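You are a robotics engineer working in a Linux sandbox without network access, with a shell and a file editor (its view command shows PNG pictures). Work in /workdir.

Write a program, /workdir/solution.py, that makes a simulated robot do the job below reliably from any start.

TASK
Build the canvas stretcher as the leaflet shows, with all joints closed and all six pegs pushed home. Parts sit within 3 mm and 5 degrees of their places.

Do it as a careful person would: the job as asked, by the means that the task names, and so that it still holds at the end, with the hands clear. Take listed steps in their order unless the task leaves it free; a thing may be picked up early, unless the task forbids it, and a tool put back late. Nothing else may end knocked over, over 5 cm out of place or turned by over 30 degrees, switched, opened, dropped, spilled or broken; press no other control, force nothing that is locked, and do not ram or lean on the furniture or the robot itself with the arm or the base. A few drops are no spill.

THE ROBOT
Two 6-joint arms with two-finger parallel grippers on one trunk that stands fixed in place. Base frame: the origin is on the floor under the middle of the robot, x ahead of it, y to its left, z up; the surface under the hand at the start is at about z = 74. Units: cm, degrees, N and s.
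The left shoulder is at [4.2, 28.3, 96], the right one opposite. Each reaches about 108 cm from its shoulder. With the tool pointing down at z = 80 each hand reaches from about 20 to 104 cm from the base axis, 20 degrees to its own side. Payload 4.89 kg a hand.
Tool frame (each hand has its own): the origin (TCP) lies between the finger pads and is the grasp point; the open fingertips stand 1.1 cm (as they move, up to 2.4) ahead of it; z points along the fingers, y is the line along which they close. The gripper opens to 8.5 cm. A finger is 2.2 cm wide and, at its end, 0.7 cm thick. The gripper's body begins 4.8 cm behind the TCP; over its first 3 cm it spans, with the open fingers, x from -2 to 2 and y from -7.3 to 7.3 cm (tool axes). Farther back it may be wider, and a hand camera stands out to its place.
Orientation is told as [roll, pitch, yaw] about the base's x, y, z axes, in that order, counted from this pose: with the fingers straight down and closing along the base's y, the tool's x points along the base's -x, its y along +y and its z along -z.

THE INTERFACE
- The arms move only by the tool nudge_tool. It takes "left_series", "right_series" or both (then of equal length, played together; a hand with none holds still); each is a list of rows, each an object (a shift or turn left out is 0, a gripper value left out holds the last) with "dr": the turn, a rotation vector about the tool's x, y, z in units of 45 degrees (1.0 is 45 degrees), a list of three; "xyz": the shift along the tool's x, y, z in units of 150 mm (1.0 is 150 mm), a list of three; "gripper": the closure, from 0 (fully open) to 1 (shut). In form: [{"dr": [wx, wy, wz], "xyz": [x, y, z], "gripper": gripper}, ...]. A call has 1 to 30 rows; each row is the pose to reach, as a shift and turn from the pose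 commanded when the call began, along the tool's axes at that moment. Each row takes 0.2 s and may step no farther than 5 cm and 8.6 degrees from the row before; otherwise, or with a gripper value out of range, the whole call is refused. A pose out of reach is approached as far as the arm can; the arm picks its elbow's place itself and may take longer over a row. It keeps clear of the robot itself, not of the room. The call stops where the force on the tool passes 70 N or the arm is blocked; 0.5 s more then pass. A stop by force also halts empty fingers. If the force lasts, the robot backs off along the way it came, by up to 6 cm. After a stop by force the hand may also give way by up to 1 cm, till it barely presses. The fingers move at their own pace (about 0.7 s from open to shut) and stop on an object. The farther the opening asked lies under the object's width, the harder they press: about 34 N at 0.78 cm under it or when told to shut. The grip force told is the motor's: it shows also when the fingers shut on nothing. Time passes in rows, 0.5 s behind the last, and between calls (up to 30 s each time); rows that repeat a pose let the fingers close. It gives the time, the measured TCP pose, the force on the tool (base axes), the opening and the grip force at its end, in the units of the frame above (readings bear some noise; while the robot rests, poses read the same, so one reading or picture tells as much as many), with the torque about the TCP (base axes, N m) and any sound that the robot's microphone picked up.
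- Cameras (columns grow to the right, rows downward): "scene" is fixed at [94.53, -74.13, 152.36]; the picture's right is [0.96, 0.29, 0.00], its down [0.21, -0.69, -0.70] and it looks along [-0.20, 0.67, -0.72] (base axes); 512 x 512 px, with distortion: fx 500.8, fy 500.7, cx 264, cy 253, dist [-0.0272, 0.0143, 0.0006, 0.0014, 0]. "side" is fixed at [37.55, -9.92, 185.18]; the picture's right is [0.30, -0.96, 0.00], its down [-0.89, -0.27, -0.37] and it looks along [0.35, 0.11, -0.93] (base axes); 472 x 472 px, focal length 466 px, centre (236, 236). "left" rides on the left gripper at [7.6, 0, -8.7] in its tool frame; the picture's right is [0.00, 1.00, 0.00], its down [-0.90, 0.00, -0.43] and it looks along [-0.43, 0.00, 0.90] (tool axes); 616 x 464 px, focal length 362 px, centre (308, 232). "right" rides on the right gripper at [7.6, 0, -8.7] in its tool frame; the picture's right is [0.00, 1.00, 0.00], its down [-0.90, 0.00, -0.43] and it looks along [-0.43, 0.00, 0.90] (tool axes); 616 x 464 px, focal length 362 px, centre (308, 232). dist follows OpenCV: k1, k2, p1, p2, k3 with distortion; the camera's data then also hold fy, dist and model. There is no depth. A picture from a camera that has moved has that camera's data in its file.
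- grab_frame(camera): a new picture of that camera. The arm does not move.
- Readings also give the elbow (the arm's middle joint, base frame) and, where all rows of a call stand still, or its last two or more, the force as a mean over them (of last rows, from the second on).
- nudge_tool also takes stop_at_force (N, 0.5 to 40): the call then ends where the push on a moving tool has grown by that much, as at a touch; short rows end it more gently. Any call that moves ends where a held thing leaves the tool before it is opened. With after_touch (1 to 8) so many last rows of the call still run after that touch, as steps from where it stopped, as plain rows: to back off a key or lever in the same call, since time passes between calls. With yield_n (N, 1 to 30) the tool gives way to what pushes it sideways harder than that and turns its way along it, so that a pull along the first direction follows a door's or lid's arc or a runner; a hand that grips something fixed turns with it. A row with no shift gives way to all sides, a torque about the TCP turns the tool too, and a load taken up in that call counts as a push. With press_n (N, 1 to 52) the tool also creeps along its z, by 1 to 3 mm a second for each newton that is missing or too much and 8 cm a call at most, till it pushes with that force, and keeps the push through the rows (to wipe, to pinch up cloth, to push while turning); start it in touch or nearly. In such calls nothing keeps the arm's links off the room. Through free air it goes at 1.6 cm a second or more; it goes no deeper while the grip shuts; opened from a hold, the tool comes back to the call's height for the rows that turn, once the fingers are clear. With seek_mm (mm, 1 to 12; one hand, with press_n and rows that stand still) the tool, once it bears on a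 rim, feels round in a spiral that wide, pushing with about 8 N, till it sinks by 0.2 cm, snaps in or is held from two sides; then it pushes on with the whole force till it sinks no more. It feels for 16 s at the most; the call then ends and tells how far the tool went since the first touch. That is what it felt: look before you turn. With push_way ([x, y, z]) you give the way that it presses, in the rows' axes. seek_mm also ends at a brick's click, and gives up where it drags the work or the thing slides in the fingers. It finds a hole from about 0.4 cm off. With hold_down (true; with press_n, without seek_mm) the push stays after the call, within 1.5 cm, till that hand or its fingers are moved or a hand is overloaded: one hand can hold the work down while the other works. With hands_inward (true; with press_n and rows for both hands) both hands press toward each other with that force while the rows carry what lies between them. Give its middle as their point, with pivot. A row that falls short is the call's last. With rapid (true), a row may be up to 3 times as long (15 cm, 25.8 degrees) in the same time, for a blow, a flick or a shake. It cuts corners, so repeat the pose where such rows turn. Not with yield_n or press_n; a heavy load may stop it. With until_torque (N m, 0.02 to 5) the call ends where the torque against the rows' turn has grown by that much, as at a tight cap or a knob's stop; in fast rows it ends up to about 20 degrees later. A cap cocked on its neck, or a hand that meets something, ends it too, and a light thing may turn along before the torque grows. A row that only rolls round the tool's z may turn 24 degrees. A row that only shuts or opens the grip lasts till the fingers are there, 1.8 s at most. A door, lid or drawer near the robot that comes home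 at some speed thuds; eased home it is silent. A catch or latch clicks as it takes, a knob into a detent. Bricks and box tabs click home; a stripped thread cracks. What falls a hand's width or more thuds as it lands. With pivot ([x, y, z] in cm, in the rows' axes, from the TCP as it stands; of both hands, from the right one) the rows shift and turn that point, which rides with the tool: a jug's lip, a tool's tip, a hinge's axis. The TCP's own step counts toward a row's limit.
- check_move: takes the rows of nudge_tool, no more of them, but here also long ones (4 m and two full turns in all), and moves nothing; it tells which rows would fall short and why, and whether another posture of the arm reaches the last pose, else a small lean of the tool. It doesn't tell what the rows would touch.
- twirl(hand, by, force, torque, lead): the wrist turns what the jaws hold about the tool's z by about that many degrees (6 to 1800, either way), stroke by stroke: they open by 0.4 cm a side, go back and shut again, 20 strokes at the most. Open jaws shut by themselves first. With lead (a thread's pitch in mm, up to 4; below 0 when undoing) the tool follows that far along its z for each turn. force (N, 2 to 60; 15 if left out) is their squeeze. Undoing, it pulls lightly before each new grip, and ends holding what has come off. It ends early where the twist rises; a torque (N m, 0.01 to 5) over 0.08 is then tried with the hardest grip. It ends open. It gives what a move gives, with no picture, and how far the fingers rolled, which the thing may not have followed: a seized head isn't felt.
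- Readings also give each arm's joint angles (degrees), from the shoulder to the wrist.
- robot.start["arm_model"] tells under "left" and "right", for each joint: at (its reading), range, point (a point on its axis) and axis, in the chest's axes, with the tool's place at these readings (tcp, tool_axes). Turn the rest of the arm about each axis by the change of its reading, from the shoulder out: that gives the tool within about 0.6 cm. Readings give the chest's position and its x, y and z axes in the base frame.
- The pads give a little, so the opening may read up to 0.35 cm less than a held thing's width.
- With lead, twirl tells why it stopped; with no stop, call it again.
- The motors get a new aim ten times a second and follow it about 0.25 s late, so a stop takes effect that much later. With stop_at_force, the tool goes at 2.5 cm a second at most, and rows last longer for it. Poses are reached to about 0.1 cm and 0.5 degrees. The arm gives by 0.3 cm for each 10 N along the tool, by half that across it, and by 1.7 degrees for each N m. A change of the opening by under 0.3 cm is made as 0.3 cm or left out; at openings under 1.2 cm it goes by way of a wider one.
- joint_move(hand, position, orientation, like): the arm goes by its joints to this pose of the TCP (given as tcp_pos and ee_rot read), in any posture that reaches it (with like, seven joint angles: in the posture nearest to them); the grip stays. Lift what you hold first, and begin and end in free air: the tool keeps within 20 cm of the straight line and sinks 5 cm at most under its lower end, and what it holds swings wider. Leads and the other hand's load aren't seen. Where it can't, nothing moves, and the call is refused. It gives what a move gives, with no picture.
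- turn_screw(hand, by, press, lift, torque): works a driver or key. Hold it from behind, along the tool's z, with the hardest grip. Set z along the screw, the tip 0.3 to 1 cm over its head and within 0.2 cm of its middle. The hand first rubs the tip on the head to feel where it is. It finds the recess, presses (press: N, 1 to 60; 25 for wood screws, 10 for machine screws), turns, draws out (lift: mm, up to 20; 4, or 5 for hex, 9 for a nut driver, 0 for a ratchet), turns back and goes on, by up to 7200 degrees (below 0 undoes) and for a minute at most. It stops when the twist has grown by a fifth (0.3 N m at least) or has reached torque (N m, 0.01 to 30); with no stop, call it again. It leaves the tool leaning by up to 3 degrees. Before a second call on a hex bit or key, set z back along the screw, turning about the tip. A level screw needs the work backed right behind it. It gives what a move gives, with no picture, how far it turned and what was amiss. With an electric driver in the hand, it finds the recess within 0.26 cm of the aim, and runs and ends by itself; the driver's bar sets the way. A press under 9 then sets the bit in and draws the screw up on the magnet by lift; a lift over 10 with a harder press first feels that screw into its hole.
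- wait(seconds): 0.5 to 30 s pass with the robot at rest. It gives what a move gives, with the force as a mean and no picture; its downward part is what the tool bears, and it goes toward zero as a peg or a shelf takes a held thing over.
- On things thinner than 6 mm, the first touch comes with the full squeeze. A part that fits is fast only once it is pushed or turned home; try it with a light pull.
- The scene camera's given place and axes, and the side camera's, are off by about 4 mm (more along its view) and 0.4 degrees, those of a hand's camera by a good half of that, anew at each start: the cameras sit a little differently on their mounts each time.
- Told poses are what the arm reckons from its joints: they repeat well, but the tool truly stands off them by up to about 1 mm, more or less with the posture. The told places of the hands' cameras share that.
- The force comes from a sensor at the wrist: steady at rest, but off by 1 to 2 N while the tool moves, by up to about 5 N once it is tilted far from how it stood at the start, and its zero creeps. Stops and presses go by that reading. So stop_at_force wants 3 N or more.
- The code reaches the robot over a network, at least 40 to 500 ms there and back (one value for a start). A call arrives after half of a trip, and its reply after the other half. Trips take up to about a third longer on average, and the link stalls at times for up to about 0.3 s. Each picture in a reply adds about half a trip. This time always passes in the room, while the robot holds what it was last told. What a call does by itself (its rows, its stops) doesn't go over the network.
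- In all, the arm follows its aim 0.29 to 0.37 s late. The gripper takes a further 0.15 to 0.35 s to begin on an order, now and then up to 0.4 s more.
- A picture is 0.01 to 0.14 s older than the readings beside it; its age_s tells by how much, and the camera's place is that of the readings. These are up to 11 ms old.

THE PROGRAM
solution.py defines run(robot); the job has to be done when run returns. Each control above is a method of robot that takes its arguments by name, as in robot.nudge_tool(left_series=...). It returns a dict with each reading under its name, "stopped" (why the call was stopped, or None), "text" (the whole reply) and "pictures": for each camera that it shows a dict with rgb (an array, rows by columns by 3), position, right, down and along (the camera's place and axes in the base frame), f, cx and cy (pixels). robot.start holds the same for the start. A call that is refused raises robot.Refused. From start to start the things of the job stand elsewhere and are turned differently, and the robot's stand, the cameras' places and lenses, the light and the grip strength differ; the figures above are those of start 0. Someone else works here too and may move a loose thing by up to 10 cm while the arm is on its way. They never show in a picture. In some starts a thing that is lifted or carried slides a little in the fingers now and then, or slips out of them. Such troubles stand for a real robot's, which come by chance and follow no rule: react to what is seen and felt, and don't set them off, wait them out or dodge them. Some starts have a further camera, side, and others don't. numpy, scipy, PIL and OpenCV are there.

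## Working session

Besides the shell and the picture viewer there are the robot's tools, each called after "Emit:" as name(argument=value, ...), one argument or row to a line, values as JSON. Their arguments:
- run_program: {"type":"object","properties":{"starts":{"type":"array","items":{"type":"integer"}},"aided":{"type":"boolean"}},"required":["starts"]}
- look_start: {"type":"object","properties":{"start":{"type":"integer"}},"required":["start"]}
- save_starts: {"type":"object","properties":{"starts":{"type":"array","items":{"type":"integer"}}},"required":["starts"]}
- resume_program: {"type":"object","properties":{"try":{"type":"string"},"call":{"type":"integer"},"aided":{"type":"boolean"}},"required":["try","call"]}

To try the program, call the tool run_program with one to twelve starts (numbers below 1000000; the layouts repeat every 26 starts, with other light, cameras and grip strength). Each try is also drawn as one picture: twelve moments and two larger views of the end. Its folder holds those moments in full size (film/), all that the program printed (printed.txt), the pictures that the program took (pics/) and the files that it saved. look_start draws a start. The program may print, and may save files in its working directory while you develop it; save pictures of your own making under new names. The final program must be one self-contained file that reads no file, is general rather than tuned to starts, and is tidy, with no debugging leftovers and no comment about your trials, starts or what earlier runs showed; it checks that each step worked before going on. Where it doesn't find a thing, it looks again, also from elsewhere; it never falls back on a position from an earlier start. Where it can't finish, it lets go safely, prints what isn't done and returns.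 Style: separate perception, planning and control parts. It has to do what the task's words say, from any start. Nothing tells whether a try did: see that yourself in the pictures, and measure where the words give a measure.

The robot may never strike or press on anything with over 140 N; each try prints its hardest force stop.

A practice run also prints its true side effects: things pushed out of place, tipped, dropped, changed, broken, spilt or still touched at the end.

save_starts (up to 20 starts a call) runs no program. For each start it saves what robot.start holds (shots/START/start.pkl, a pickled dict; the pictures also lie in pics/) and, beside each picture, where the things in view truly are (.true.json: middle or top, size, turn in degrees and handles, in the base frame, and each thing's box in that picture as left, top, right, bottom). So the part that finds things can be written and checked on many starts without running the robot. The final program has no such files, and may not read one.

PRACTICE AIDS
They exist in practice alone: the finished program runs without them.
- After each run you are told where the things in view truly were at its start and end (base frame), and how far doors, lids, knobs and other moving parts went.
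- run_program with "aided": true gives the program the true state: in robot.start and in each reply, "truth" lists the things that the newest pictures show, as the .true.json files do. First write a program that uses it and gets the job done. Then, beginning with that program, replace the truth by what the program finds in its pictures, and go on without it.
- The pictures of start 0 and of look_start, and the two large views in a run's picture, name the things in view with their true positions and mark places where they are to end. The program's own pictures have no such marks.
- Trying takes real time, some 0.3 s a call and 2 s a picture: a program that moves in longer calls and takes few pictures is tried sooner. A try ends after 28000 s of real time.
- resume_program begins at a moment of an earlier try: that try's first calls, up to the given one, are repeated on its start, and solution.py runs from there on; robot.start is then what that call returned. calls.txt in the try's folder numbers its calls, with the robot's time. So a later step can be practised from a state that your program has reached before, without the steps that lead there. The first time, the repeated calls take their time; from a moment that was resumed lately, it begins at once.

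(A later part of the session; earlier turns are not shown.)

View /workdir/view/m0.png

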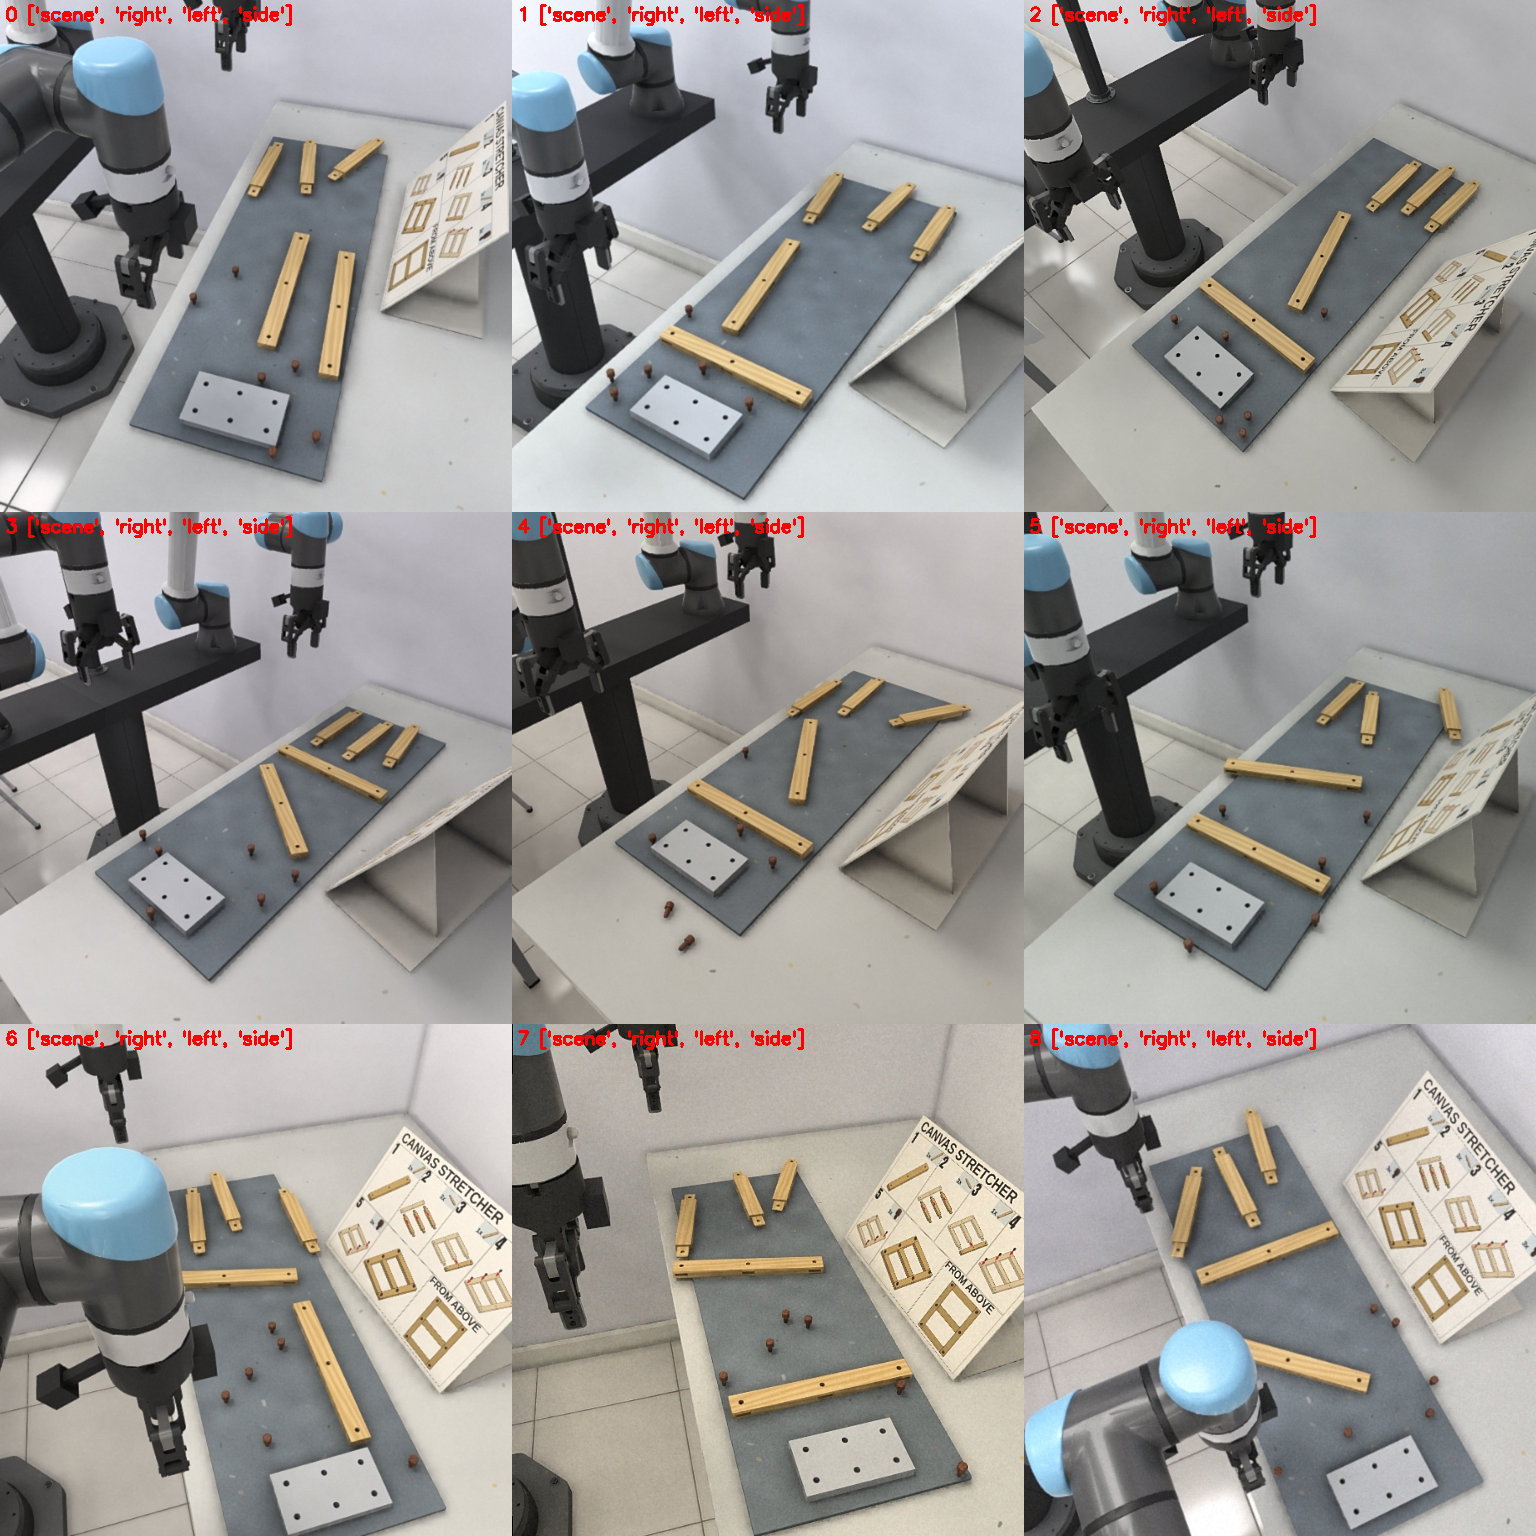

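View /workdir/view/m9.png

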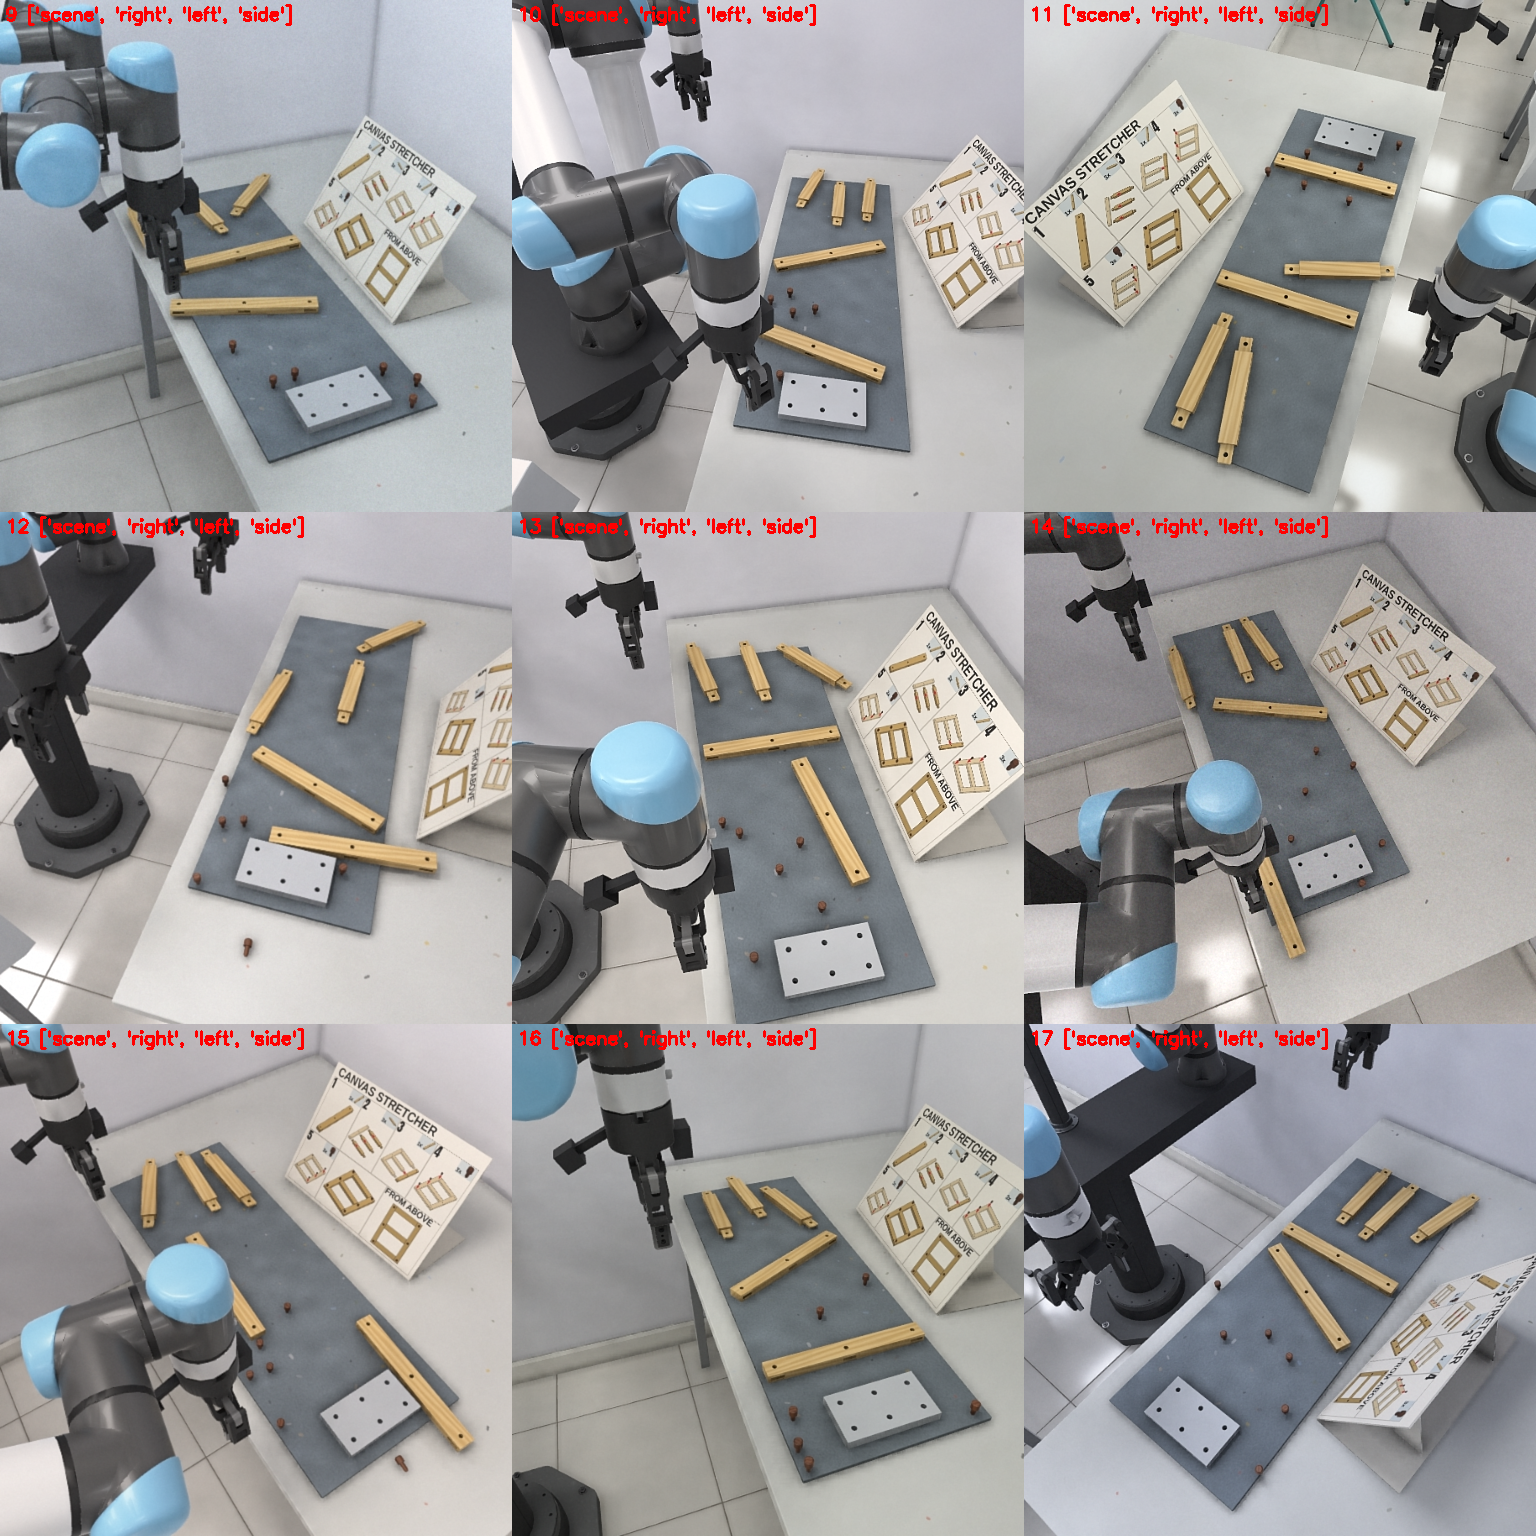

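View /workdir/view/m18.png

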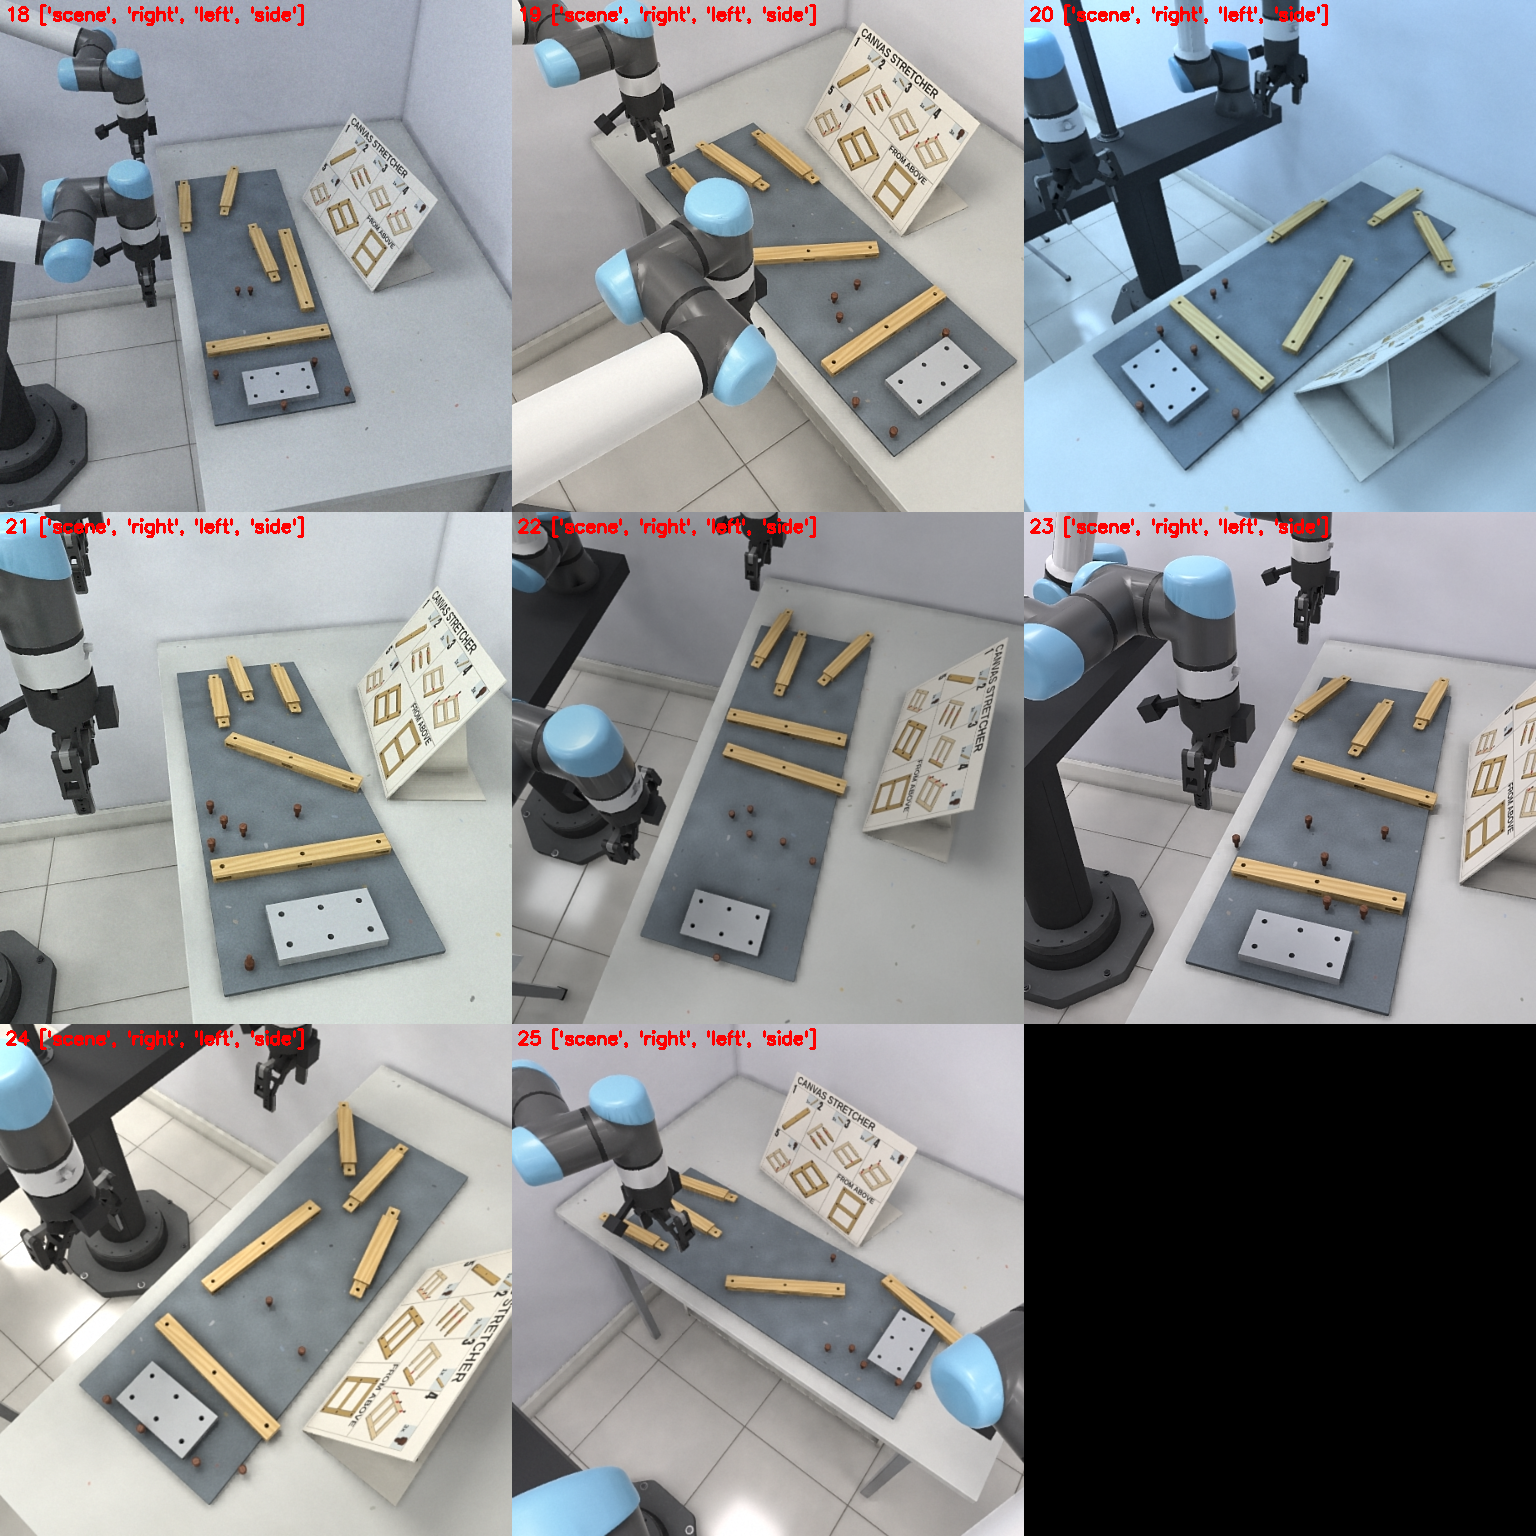

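```bash
cd /workdir; cat > dev/base.py <<'E'
import numpy as np, cv2, pickle
from scipy.spatial.transform import Rotation as Rot
R0=np.diag([-1.,1,-1])
def rot(r,p,y): return Rot.from_euler('xyz',[r,p,y],degrees=True).as_matrix()@R0
class Bot:
    def __init__(s,robot):
        s.r=robot; s.last=robot.start; s.cmd={}; s.g={'left':0.,'right':0.}; s.n=0
        for h in ('left','right'): s.cmd[h]=s.pose(h)
    def pose(s,h):
        return np.array(s.last[h+'_tcp_pos'],float), rot(*s.last[h+'_ee_rot'])
    def rows(s,h,p,R,step=4.0,ang=7.5,g=None,n=None):
        p0,Ra=s.cmd[h]
        d=Ra.T@(np.array(p,float)-p0); w=Rot.from_matrix(Ra.T@R).as_rotvec(degrees=True)
        n=n or int(max(1,np.ceil(np.linalg.norm(d)/step),np.ceil(np.linalg.norm(w)/ang)))
        out=[]
        for i in range(1,n+1):
            r={'xyz':list(map(float,d*i/n/15)),'dr':list(map(float,w*i/n/45))}
            if g is not None: r['gripper']=g
            out.append(r)
        return out
    def go(s,h,p,R=None,g=None,step=4.0,ang=7.5,n=None,hold=0,**kw):
        if R is None: R=s.cmd[h][1]
        rows=s.rows(h,p,R,step,ang,g,n)
        if len(rows)>30:
            p0,Ra=s.cmd[h]
            s.go(h,(p0+np.array(p))/2,Ra@Rot.from_rotvec(Rot.from_matrix(Ra.T@R).as_rotvec()/2).as_matrix(),g,step,ang)
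            return s.go(h,p,R,g,step,ang,**kw)
        rows+= [rows[-1]]*hold
        s.last=s.r.nudge_tool(**{h+'_series':rows},**kw)
        s.cmd[h]=(np.array(p,float),R)
        if s.last['stopped'] or kw: 
            s.cmd[h]=s.pose(h)
        s.say(h,'go %s %s'%(np.round(p,2),kw))
        return s.last
    def say(s,h,t=''):
        l=s.last
        print(t,'->',l['time'],h,l[h+'_tcp_pos'],l[h+'_ee_rot'],'F',l[h+'_force'],'M',l[h+'_moment'],'w',l[h+'_width'],l[h+'_grip_force'],'stop',l['stopped'],list(l.get('pictures',{})))
    def snap(s,c,name=None):
        r=s.r.grab_frame(camera=c); s.n+=1
        pickle.dump({'pic':r['pictures'][c],'truth':r.get('truth'),'last':{k:v for k,v in s.last.items() if k!='pictures'}},open(f'snap_{name or s.n}.pkl','wb'))
        return r
E
cat > dev/e1.py <<'E'
def run(robot):
    b=Bot(robot)
    print(robot.start.keys())
    r=b.go('left',[85,4,105],rot(0,-25,0)); print(r['text']); print(r.keys())
    r=b.snap('left'); print(r['text']); print(r.keys())
    b.go('left',[95,-6,101],rot(0,-25,0)); b.snap('left')
    b.go('left',[95,8,101],rot(0,-25,0)); b.snap('left')
    b.go('left',[72,27,88],rot(0,0,0)); b.snap('left')
    b.go('left',[68,22,82],rot(0,0,0)); b.snap('left')
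    b.go('left',[60,21,105],rot(0,0,0))
    b.go('right',[72,-12,88],rot(0,0,0)); b.snap('right')
    b.go('right',[73,-18,82],rot(0,0,0)); b.snap('right')
    b.go('right',[75,-4,83],rot(0,-25,0)); b.snap('right')
    b.go('right',[66,-10,83],rot(0,-35,0)); b.snap('right')
    b.go('right',[82,-30,84],rot(0,0,0)); b.snap('right')
    b.go('right',[82,-30,95],rot(0,0,0))
E
cat dev/base.py dev/e1.py > solution.py
```

```text
(no output)
```

Emit:
run_program(
  starts=[0],
  aided=true,
)

```text
start 0: the program ran to its end; ended at 22 s after 22 calls; force stops 0; side effects: none; picture: runs/004_start0/film.png
truly, at the start (base frame, cm): long stretcher bar middle [91.5, -13.0, 75.8], turned -177.0 degrees; short stretcher bar middle [65.7, 26.9, 75.8], turned -91.0 degrees; short stretcher bar middle [75.7, 31.1, 75.8], turned 100.0 degrees; short stretcher bar middle [87.4, 37.8, 75.8], turned 65.0 degrees; stretcher peg middle [69.7, -9.9, 76.3], turned -97.0 degrees; stretcher peg middle [86.6, -28.0, 76.3], turned 125.0 degrees; stretcher peg middle [81.7, -31.9, 76.3], turned -161.0 degrees; stretcher peg middle [92.7, -39.4, 76.3], turned -17.0 degrees; stretcher peg middle [64.1, -18.9, 76.3], turned -145.0 degrees; stretcher peg middle [86.9, -43.7, 76.3], turned 158.0 degrees; long stretcher bar middle [80.4, -10.1, 75.8], turned -179.0 degrees; stretcher work board middle [79.0, -1.0, 75.3], turned -90.0 degrees
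truly, at the end (base frame, cm): long stretcher bar middle [91.5, -13.0, 75.8], turned -177.0 degrees; short stretcher bar middle [65.7, 26.9, 75.8], turned -91.0 degrees; short stretcher bar middle [75.7, 31.1, 75.8], turned 100.0 degrees; short stretcher bar middle [87.4, 37.8, 75.8], turned 65.0 degrees; stretcher peg middle [69.7, -9.9, 76.3], turned -97.0 degrees; stretcher peg middle [86.6, -28.0, 76.3], turned 125.0 degrees; stretcher peg middle [81.7, -31.9, 76.3], turned -161.0 degrees; stretcher peg middle [92.7, -39.4, 76.3], turned -17.0 degrees; stretcher peg middle [64.1, -18.9, 76.3], turned -145.0 degrees; stretcher peg middle [86.9, -43.7, 76.3], turned 158.0 degrees; long stretcher bar middle [80.4, -10.1, 75.8], turned -179.0 degrees; stretcher work board middle [79.0, -1.0, 75.3], turned -90.0 degrees
1, 43.5, 0.0, 52.3, 119.5, 97.9, 17.3]
left_elbow: [33.39, 31.81, 126.79]
right_tcp_pos: [69.19, -35.82, 103.3]
right_ee_rot: [-0.2, -0.1, 0.0]
right_force: [0.1, -0.2, -0.3]
right_moment: [0.02, 0.02, 0.01]
right_width: 8.51
right_grip_force: 0.0
right_joint angles: [-6.5, 19.0, 0.0, 83.9, 102.9, 90.2, -6.5]
right_elbow: [19.8, -42.89, 136.2]
left joints allow a turn about the tool's z of: [190.0, -150.0]
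chest position: [-0.01, 0.01, 96.0]
chest axes: [[1.0, -0.0001, 0.0], [0.0001, 1.0, 0.0], [0.0, 0.0, 1.0]]
dict_keys(['stopped', 'text', 'time', 'left_tcp_pos', 'left_ee_rot', 'left_force', 'left_moment', 'left_width', 'left_grip_force', 'left_joint angles', 'left_elbow', 'right_tcp_pos', 'right_ee_rot', 'right_force', 'right_moment', 'right_width', 'right_grip_force', 'right_joint angles', 'right_elbow', "left joints allow a turn about the tool's z of", 'chest position', 'chest axes', 'truth', 'pictures'])
taken
dict_keys(['stopped', 'text', 'taken', 'truth', 'pictures'])
go [ 95  -6 101] {} -> 3.9 left [92.11, -3.2, 102.06] [-0.1, -25.0, -0.1] F [0.1, 1.4, 0.8] M [-0.19, 0.12, -0.1] w 8.51 0.0 stop None []
go [ 95   8 101] {} -> 5.6 left [92.08, 10.85, 102.05] [-0.2, -25.1, -0.1] F [0.8, 0.8, 1.1] M [-0.09, 0.18, -0.06] w 8.51 0.1 stop None []
go [72 27 88] {} -> 8.3 left [69.22, 29.84, 89.02] [-0.1, -0.2, -0.2] F [0.3, -0.1, 0.2] M [0.03, 0.05, 0.0] w 8.51 0.1 stop None []
go [68 22 82] {} -> 9.7 left [65.13, 24.79, 83.07] [0.1, 0.0, -0.2] F [0.3, 0.8, 0.1] M [-0.12, 0.05, 0.02] w 8.51 0.0 stop None []
go [ 60  21 105] {} -> 11.9 left [57.11, 23.89, 106.02] [0.0, -0.1, -0.2] F [0.1, -0.2, -0.3] M [0.04, 0.04, 0.01] w 8.51 0.0 stop None []
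go [ 72 -12  88] {} -> 14.3 right [71.96, -12.03, 87.96] [-0.3, 0.0, 0.0] F [0.2, 0.6, 0.1] M [-0.08, 0.03, 0.02] w 8.51 0.1 stop None []
go [ 73 -18  82] {} -> 15.7 right [72.97, -18.02, 81.99] [-0.1, 0.1, 0.0] F [0.4, 0.1, -0.1] M [-0.03, 0.05, 0.03] w 8.51 0.0 stop None []
go [75 -4 83] {} -> 17.4 right [74.98, -4.01, 83.0] [0.0, -25.0, -0.2] F [1.1, -1.7, 0.1] M [0.19, 0.11, 0.12] w 8.51 0.0 stop None []
go [ 66 -10  83] {} -> 18.8 right [65.98, -10.03, 82.98] [-0.1, -35.1, 0.1] F [1.4, -1.6, -0.4] M [0.16, 0.09, 0.14] w 8.51 0.1 stop None []
go [ 82 -30  84] {} -> 21.0 right [81.93, -30.03, 84.04] [0.2, -0.1, 0.1] F [0.3, 0.0, 0.0] M [0.02, 0.07, 0.02] w 8.51 0.1 stop None []
go [ 82 -30  95] {} -> 22.4 right [81.98, -30.03, 94.99] [0.0, 0.1, 0.1] F [0.2, 0.1, -0.1] M [-0.03, 0.06, 0.01] w 8.51 0.0 stop None []
```

```bash
cd /workdir; ls runs/004_start0 runs/004_start0/pics; head -30 runs/004_start0/printed.txt; cat runs/004_start0/calls.txt | cut -c1-200 | head; cat > dev/sv.py <<'E'
import sys,pickle,cv2,numpy as np
# usage: sv.py out run scale names...
out,run,sc=sys.argv[1],sys.argv[2],float(sys.argv[3])
ims=[]
for n in sys.argv[4:]:
    rotate=n.endswith('r'); n=n.rstrip('r')
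    im=pickle.load(open(f'{run}/snap_{n}.pkl','rb'))['pic']['rgb']
    if rotate: im=im[::-1,::-1]
    ims.append(cv2.resize(im,None,fx=sc,fy=sc,interpolation=cv2.INTER_CUBIC))
c=2 if len(ims)>1 else 1
if len(ims)>4:c=3
while len(ims)%c: ims.append(ims[0]*0)
cv2.imwrite(f'view/{out}.png',np.vstack([np.hstack(ims[i:i+c]) for i in range(0,len(ims),c)])[:,:,::-1])
E
python3 dev/sv.py a runs/004_start0 1.3 1r 2r 3r 4r; python3 dev/sv.py b runs/004_start0 1 5r 6r 7r 8r 9r 10r
```

```text
runs/004_start0:
calls.txt
film
film.png
pics
printed.txt
snap_1.pkl
snap_10.pkl
snap_2.pkl
snap_3.pkl
snap_4.pkl
snap_5.pkl
snap_6.pkl
snap_7.pkl
snap_8.pkl
snap_9.pkl
solution.py

runs/004_start0/pics:
000_left.json
000_left.png
000_right.json
000_right.png
000_scene.json
000_scene.png
000_side.json
000_side.png
002_left.json
002_left.png
004_left.json
004_left.png
007_left.json
007_left.png
009_left.json
009_left.png
011_left.json
011_left.png
015_right.json
015_right.png
017_right.json
017_right.png
020_right.json
020_right.png
022_right.json
022_right.png
024_right.json
024_right.png
dict_keys(['stopped', 'text', 'time', 'left_tcp_pos', 'left_ee_rot', 'left_force', 'left_moment', 'left_width', 'left_grip_force', 'left_joint angles', 'left_elbow', 'right_tcp_pos', 'right_ee_rot', 'right_force', 'right_moment', 'right_width', 'right_grip_force', 'right_joint angles', 'right_elbow', 'chest position', 'chest axes', 'truth', 'pictures', 'arm_model'])
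go [ 85   4 105] {} -> 2.5 left [84.95, 4.02, 104.97] [0.1, -24.9, -0.2] F [0.1, 1.5, 0.7] M [-0.23, 0.07, -0.1] w 8.51 0.1 stop None []
time: 2.5
left_tcp_pos: [84.95, 4.02, 104.97]
left_ee_rot: [0.1, -24.9, -0.2]
left_force: [0.1, 1.5, 0.7]
left_moment: [-0.23, 0.07, -0.1]
left_width: 8.51
left_grip_force: 0.1
left_joint angles: [19.1, 43.5, 0.0, 52.3, 119.5, 97.9, 17.3]
left_elbow: [33.39, 31.81, 126.79]
right_tcp_pos: [69.19, -35.82, 103.3]
right_ee_rot: [-0.2, -0.1, 0.0]
right_force: [0.1, -0.2, -0.3]
right_moment: [0.02, 0.02, 0.01]
right_width: 8.51
right_grip_force: 0.0
right_joint angles: [-6.5, 19.0, 0.0, 83.9, 102.9, 90.2, -6.5]
right_elbow: [19.8, -42.89, 136.2]
left joints allow a turn about the tool's z of: [190.0, -150.0]
chest position: [-0.01, 0.01, 96.0]
chest axes: [[1.0, -0.0001, 0.0], [0.0001, 1.0, 0.0], [0.0, 0.0, 1.0]]
dict_keys(['stopped', 'text', 'time', 'left_tcp_pos', 'left_ee_rot', 'left_force', 'left_moment', 'left_width', 'left_grip_force', 'left_joint angles', 'left_elbow', 'right_tcp_pos', 'right_ee_rot', 'right_force', 'right_moment', 'right_width', 'right_grip_force', 'right_joint angles', 'right_elbow', "left joints allow a turn about the tool's z of", 'chest position', 'chest axes', 'truth', 'pictures'])
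taken
dict_keys(['stopped', 'text', 'taken', 'truth', 'pictures'])
go [ 95  -6 101] {} -> 3.9 left [92.11, -3.2, 102.06] [-0.1, -25.0, -0.1] F [0.1, 1.4, 0.8] M [-0.19, 0.12, -0.1] w 8.51 0.0 stop None []
go [ 95   8 101] {} -> 5.6 left [92.08, 10.85, 102.05] [-0.2, -25.1, -0.1] F [0.8, 0.8, 1.1] M [-0.09, 0.18, -0.06] w 8.51 0.1 stop None []
go [72 27 88] {} -> 8.3 left [69.22, 29.84, 89.02] [-0.1, -0.2, -0.2] F [0.3, -0.1, 0.2] M [0.03, 0.05, 0.0] w 8.51 0.1 stop None []
go [68 22 82] {} -> 9.7 left [65.13, 24.79, 83.07] [0.1, 0.0, -0.2] F [0.3, 0.8, 0.1] M [-0.12, 0.05, 0.02] w 8.51 0.0 stop None []
go [ 60  21 105] {} -> 11.9 left [57.11, 23.89, 106.02] [0.0, -0.1, -0.2] F [0.1, -0.2, -0.3] M [0.04, 0.04, 0.01] w 8.51 0.0 stop None []
1 2.5 s nudge_tool
2 2.5 s grab_frame
3 3.9 s nudge_tool
4 4.0 s grab_frame
5 5.6 s nudge_tool
6 5.7 s grab_frame
7 8.3 s nudge_tool
8 8.3 s grab_frame
9 9.7 s nudge_tool
10 9.7 s grab_frame
```

View /workdir/view/a.png

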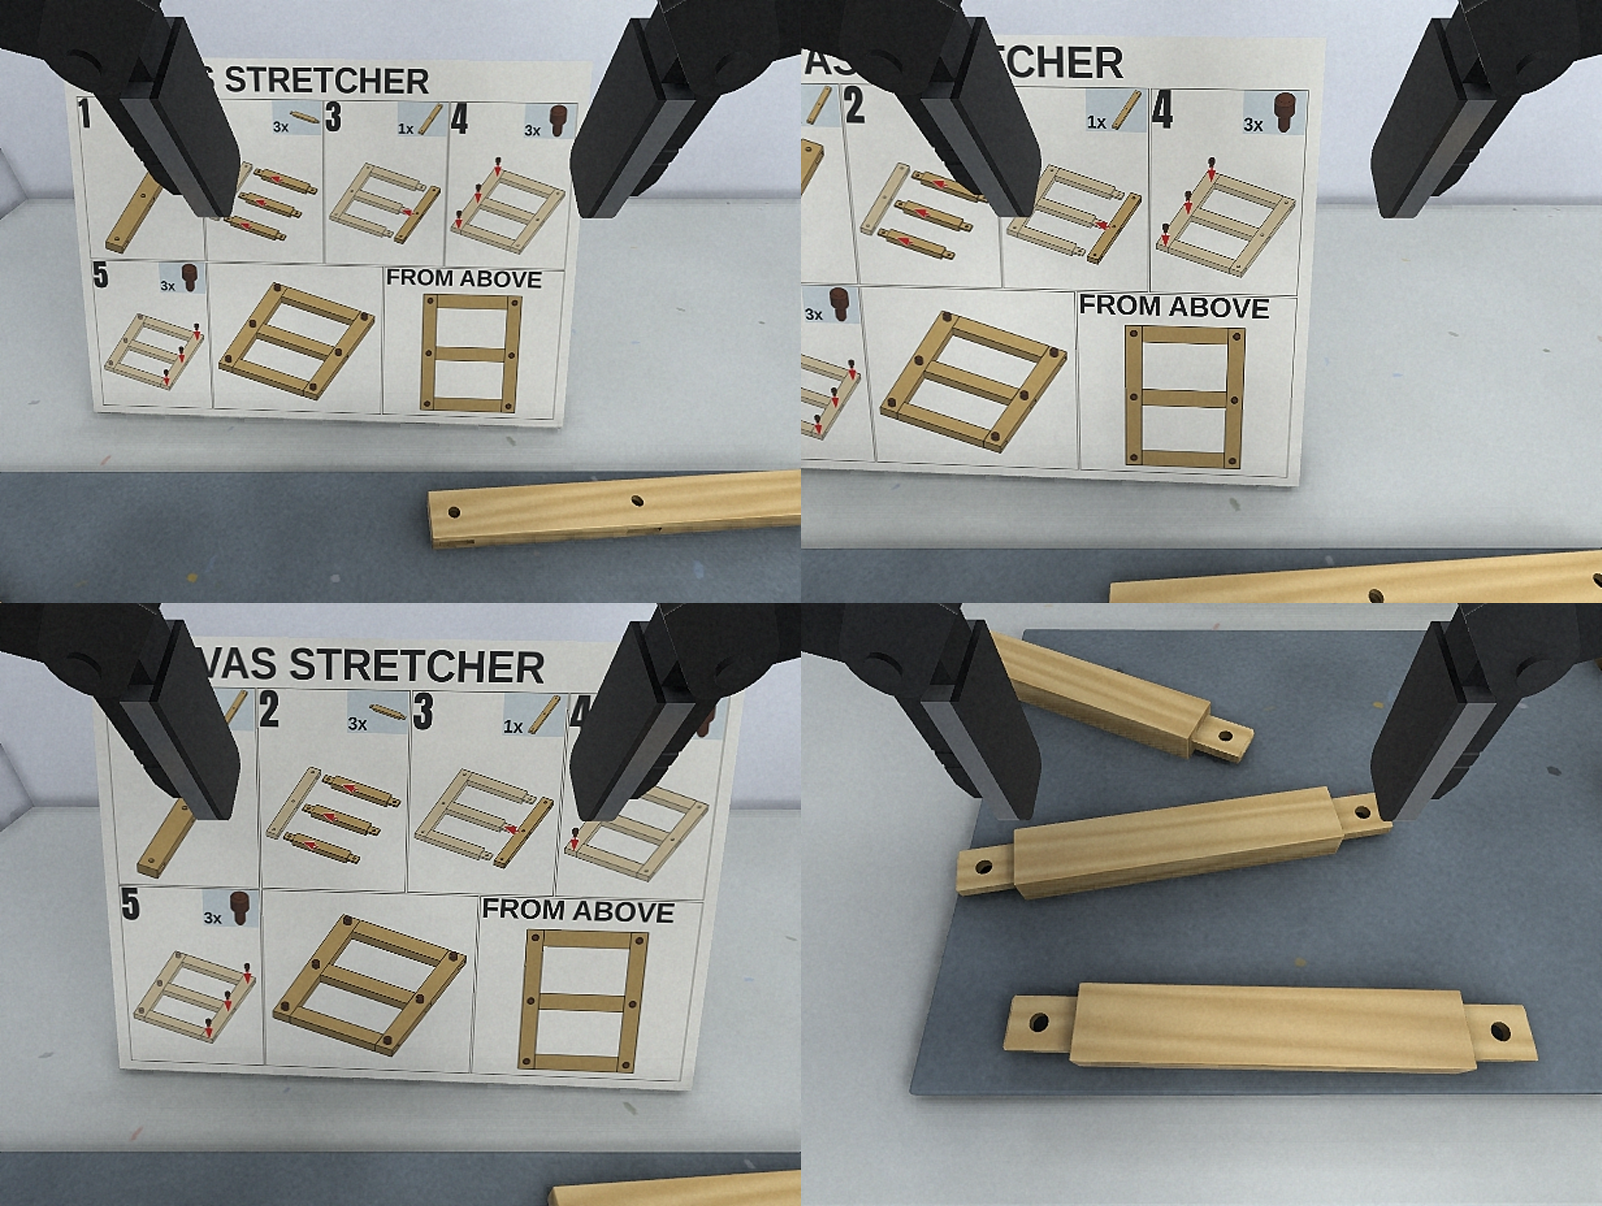

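View /workdir/view/b.png

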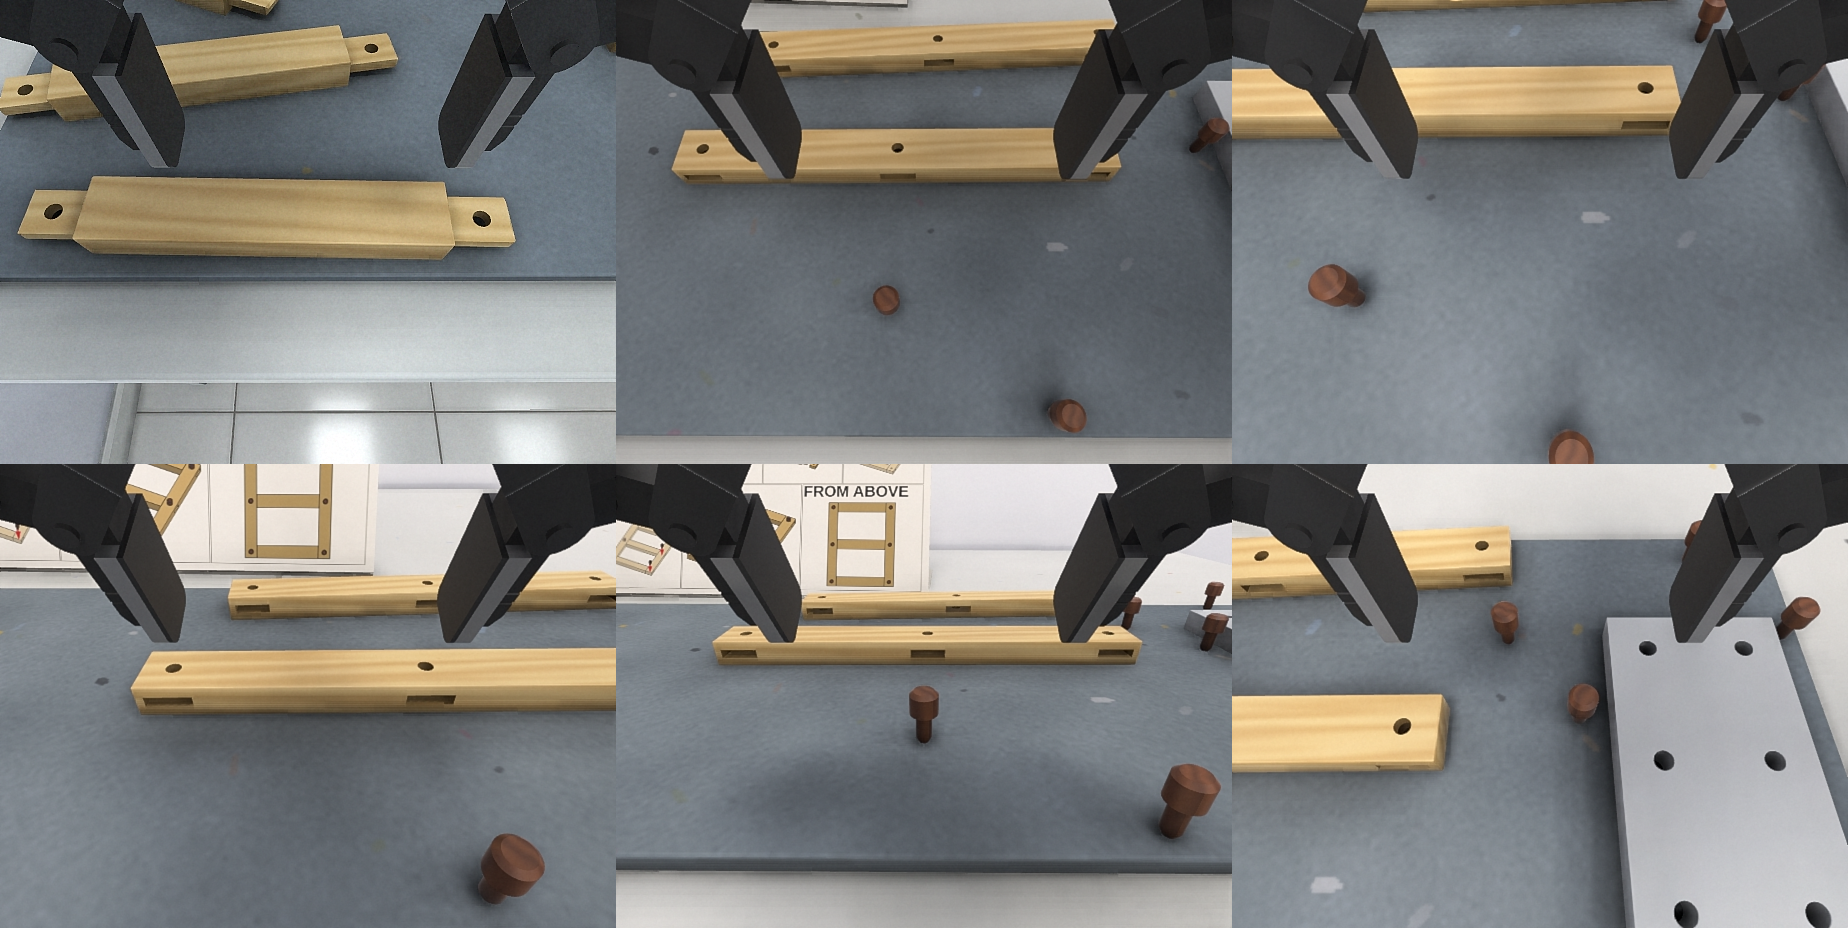

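```bash
cd /workdir; cat > dev/ortho.py <<'E'
import pickle,cv2,numpy as np
def proj(p,X):
    d=np.asarray(X,float)-p['position']
    z=d@p['along']
    return np.stack([p['cx']+p['f']*(d@p['right'])/z,p['cy']+p['f']*(d@p['down'])/z],-1)
def plane(p,o,u,v,ru,rv,s=60):
    U,V=np.meshgrid(np.arange(ru[0],ru[1],1/s),np.arange(rv[0],rv[1],1/s))
    X=np.array(o)+U[...,None]*np.array(u)+V[...,None]*np.array(v)
    q=proj(p,X).astype(np.float32)-0.5
    im=cv2.remap(p['rgb'],q[...,0],q[...,1],cv2.INTER_CUBIC)
    for a in range(int(np.ceil(ru[0])),int(ru[1])+1):
        x=int((a-ru[0])*s); cv2.line(im,(x,0),(x,12),(255,0,0)); cv2.putText(im,str(a),(x+2,24),0,0.4,(255,0,0))
    for a in range(int(np.ceil(rv[0])),int(rv[1])+1):
        x=int((a-rv[0])*s); cv2.line(im,(0,x),(12,x),(255,0,0)); cv2.putText(im,str(a),(14,x+4),0,0.4,(255,0,0))
    return im
def L(run,n): return pickle.load(open(f'{run}/snap_{n}.pkl','rb'))['pic']
if __name__=='__main__':
    R='runs/004_start0'
    a=np.radians(-91);u=[np.cos(a),np.sin(a),0];v=[np.sin(a),-np.cos(a),0]
    i1=plane(L(R,5),[65.7,26.9,76.7],u,v,(-13,13),(-2.5,3))
    i2=plane(L(R,5),[65.7,26.9,76.15],u,v,(-13,13),(-2.5,3))
    i3=plane(L(R,8),[78.7,-10.1,75.8],[0,-1,0],[0,0,-1],(-16,10),(-2,2))
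    i4=plane(L(R,6),[80.4,-10.1,76.7],[0,-1,0],[-1,0,0],(-16,10),(-2.5,2.5))
    i5=plane(L(R,9),[69.7,-9.9,76.3],[0,-1,0],[0,0,-1],(-13,13),(-2.5,2.5))
    cv2.imwrite('view/a.png',np.vstack([i1,i2,i3,i4,i5])[:,:,::-1])
E
python3 dev/ortho.py
```

```text
(no output)
```

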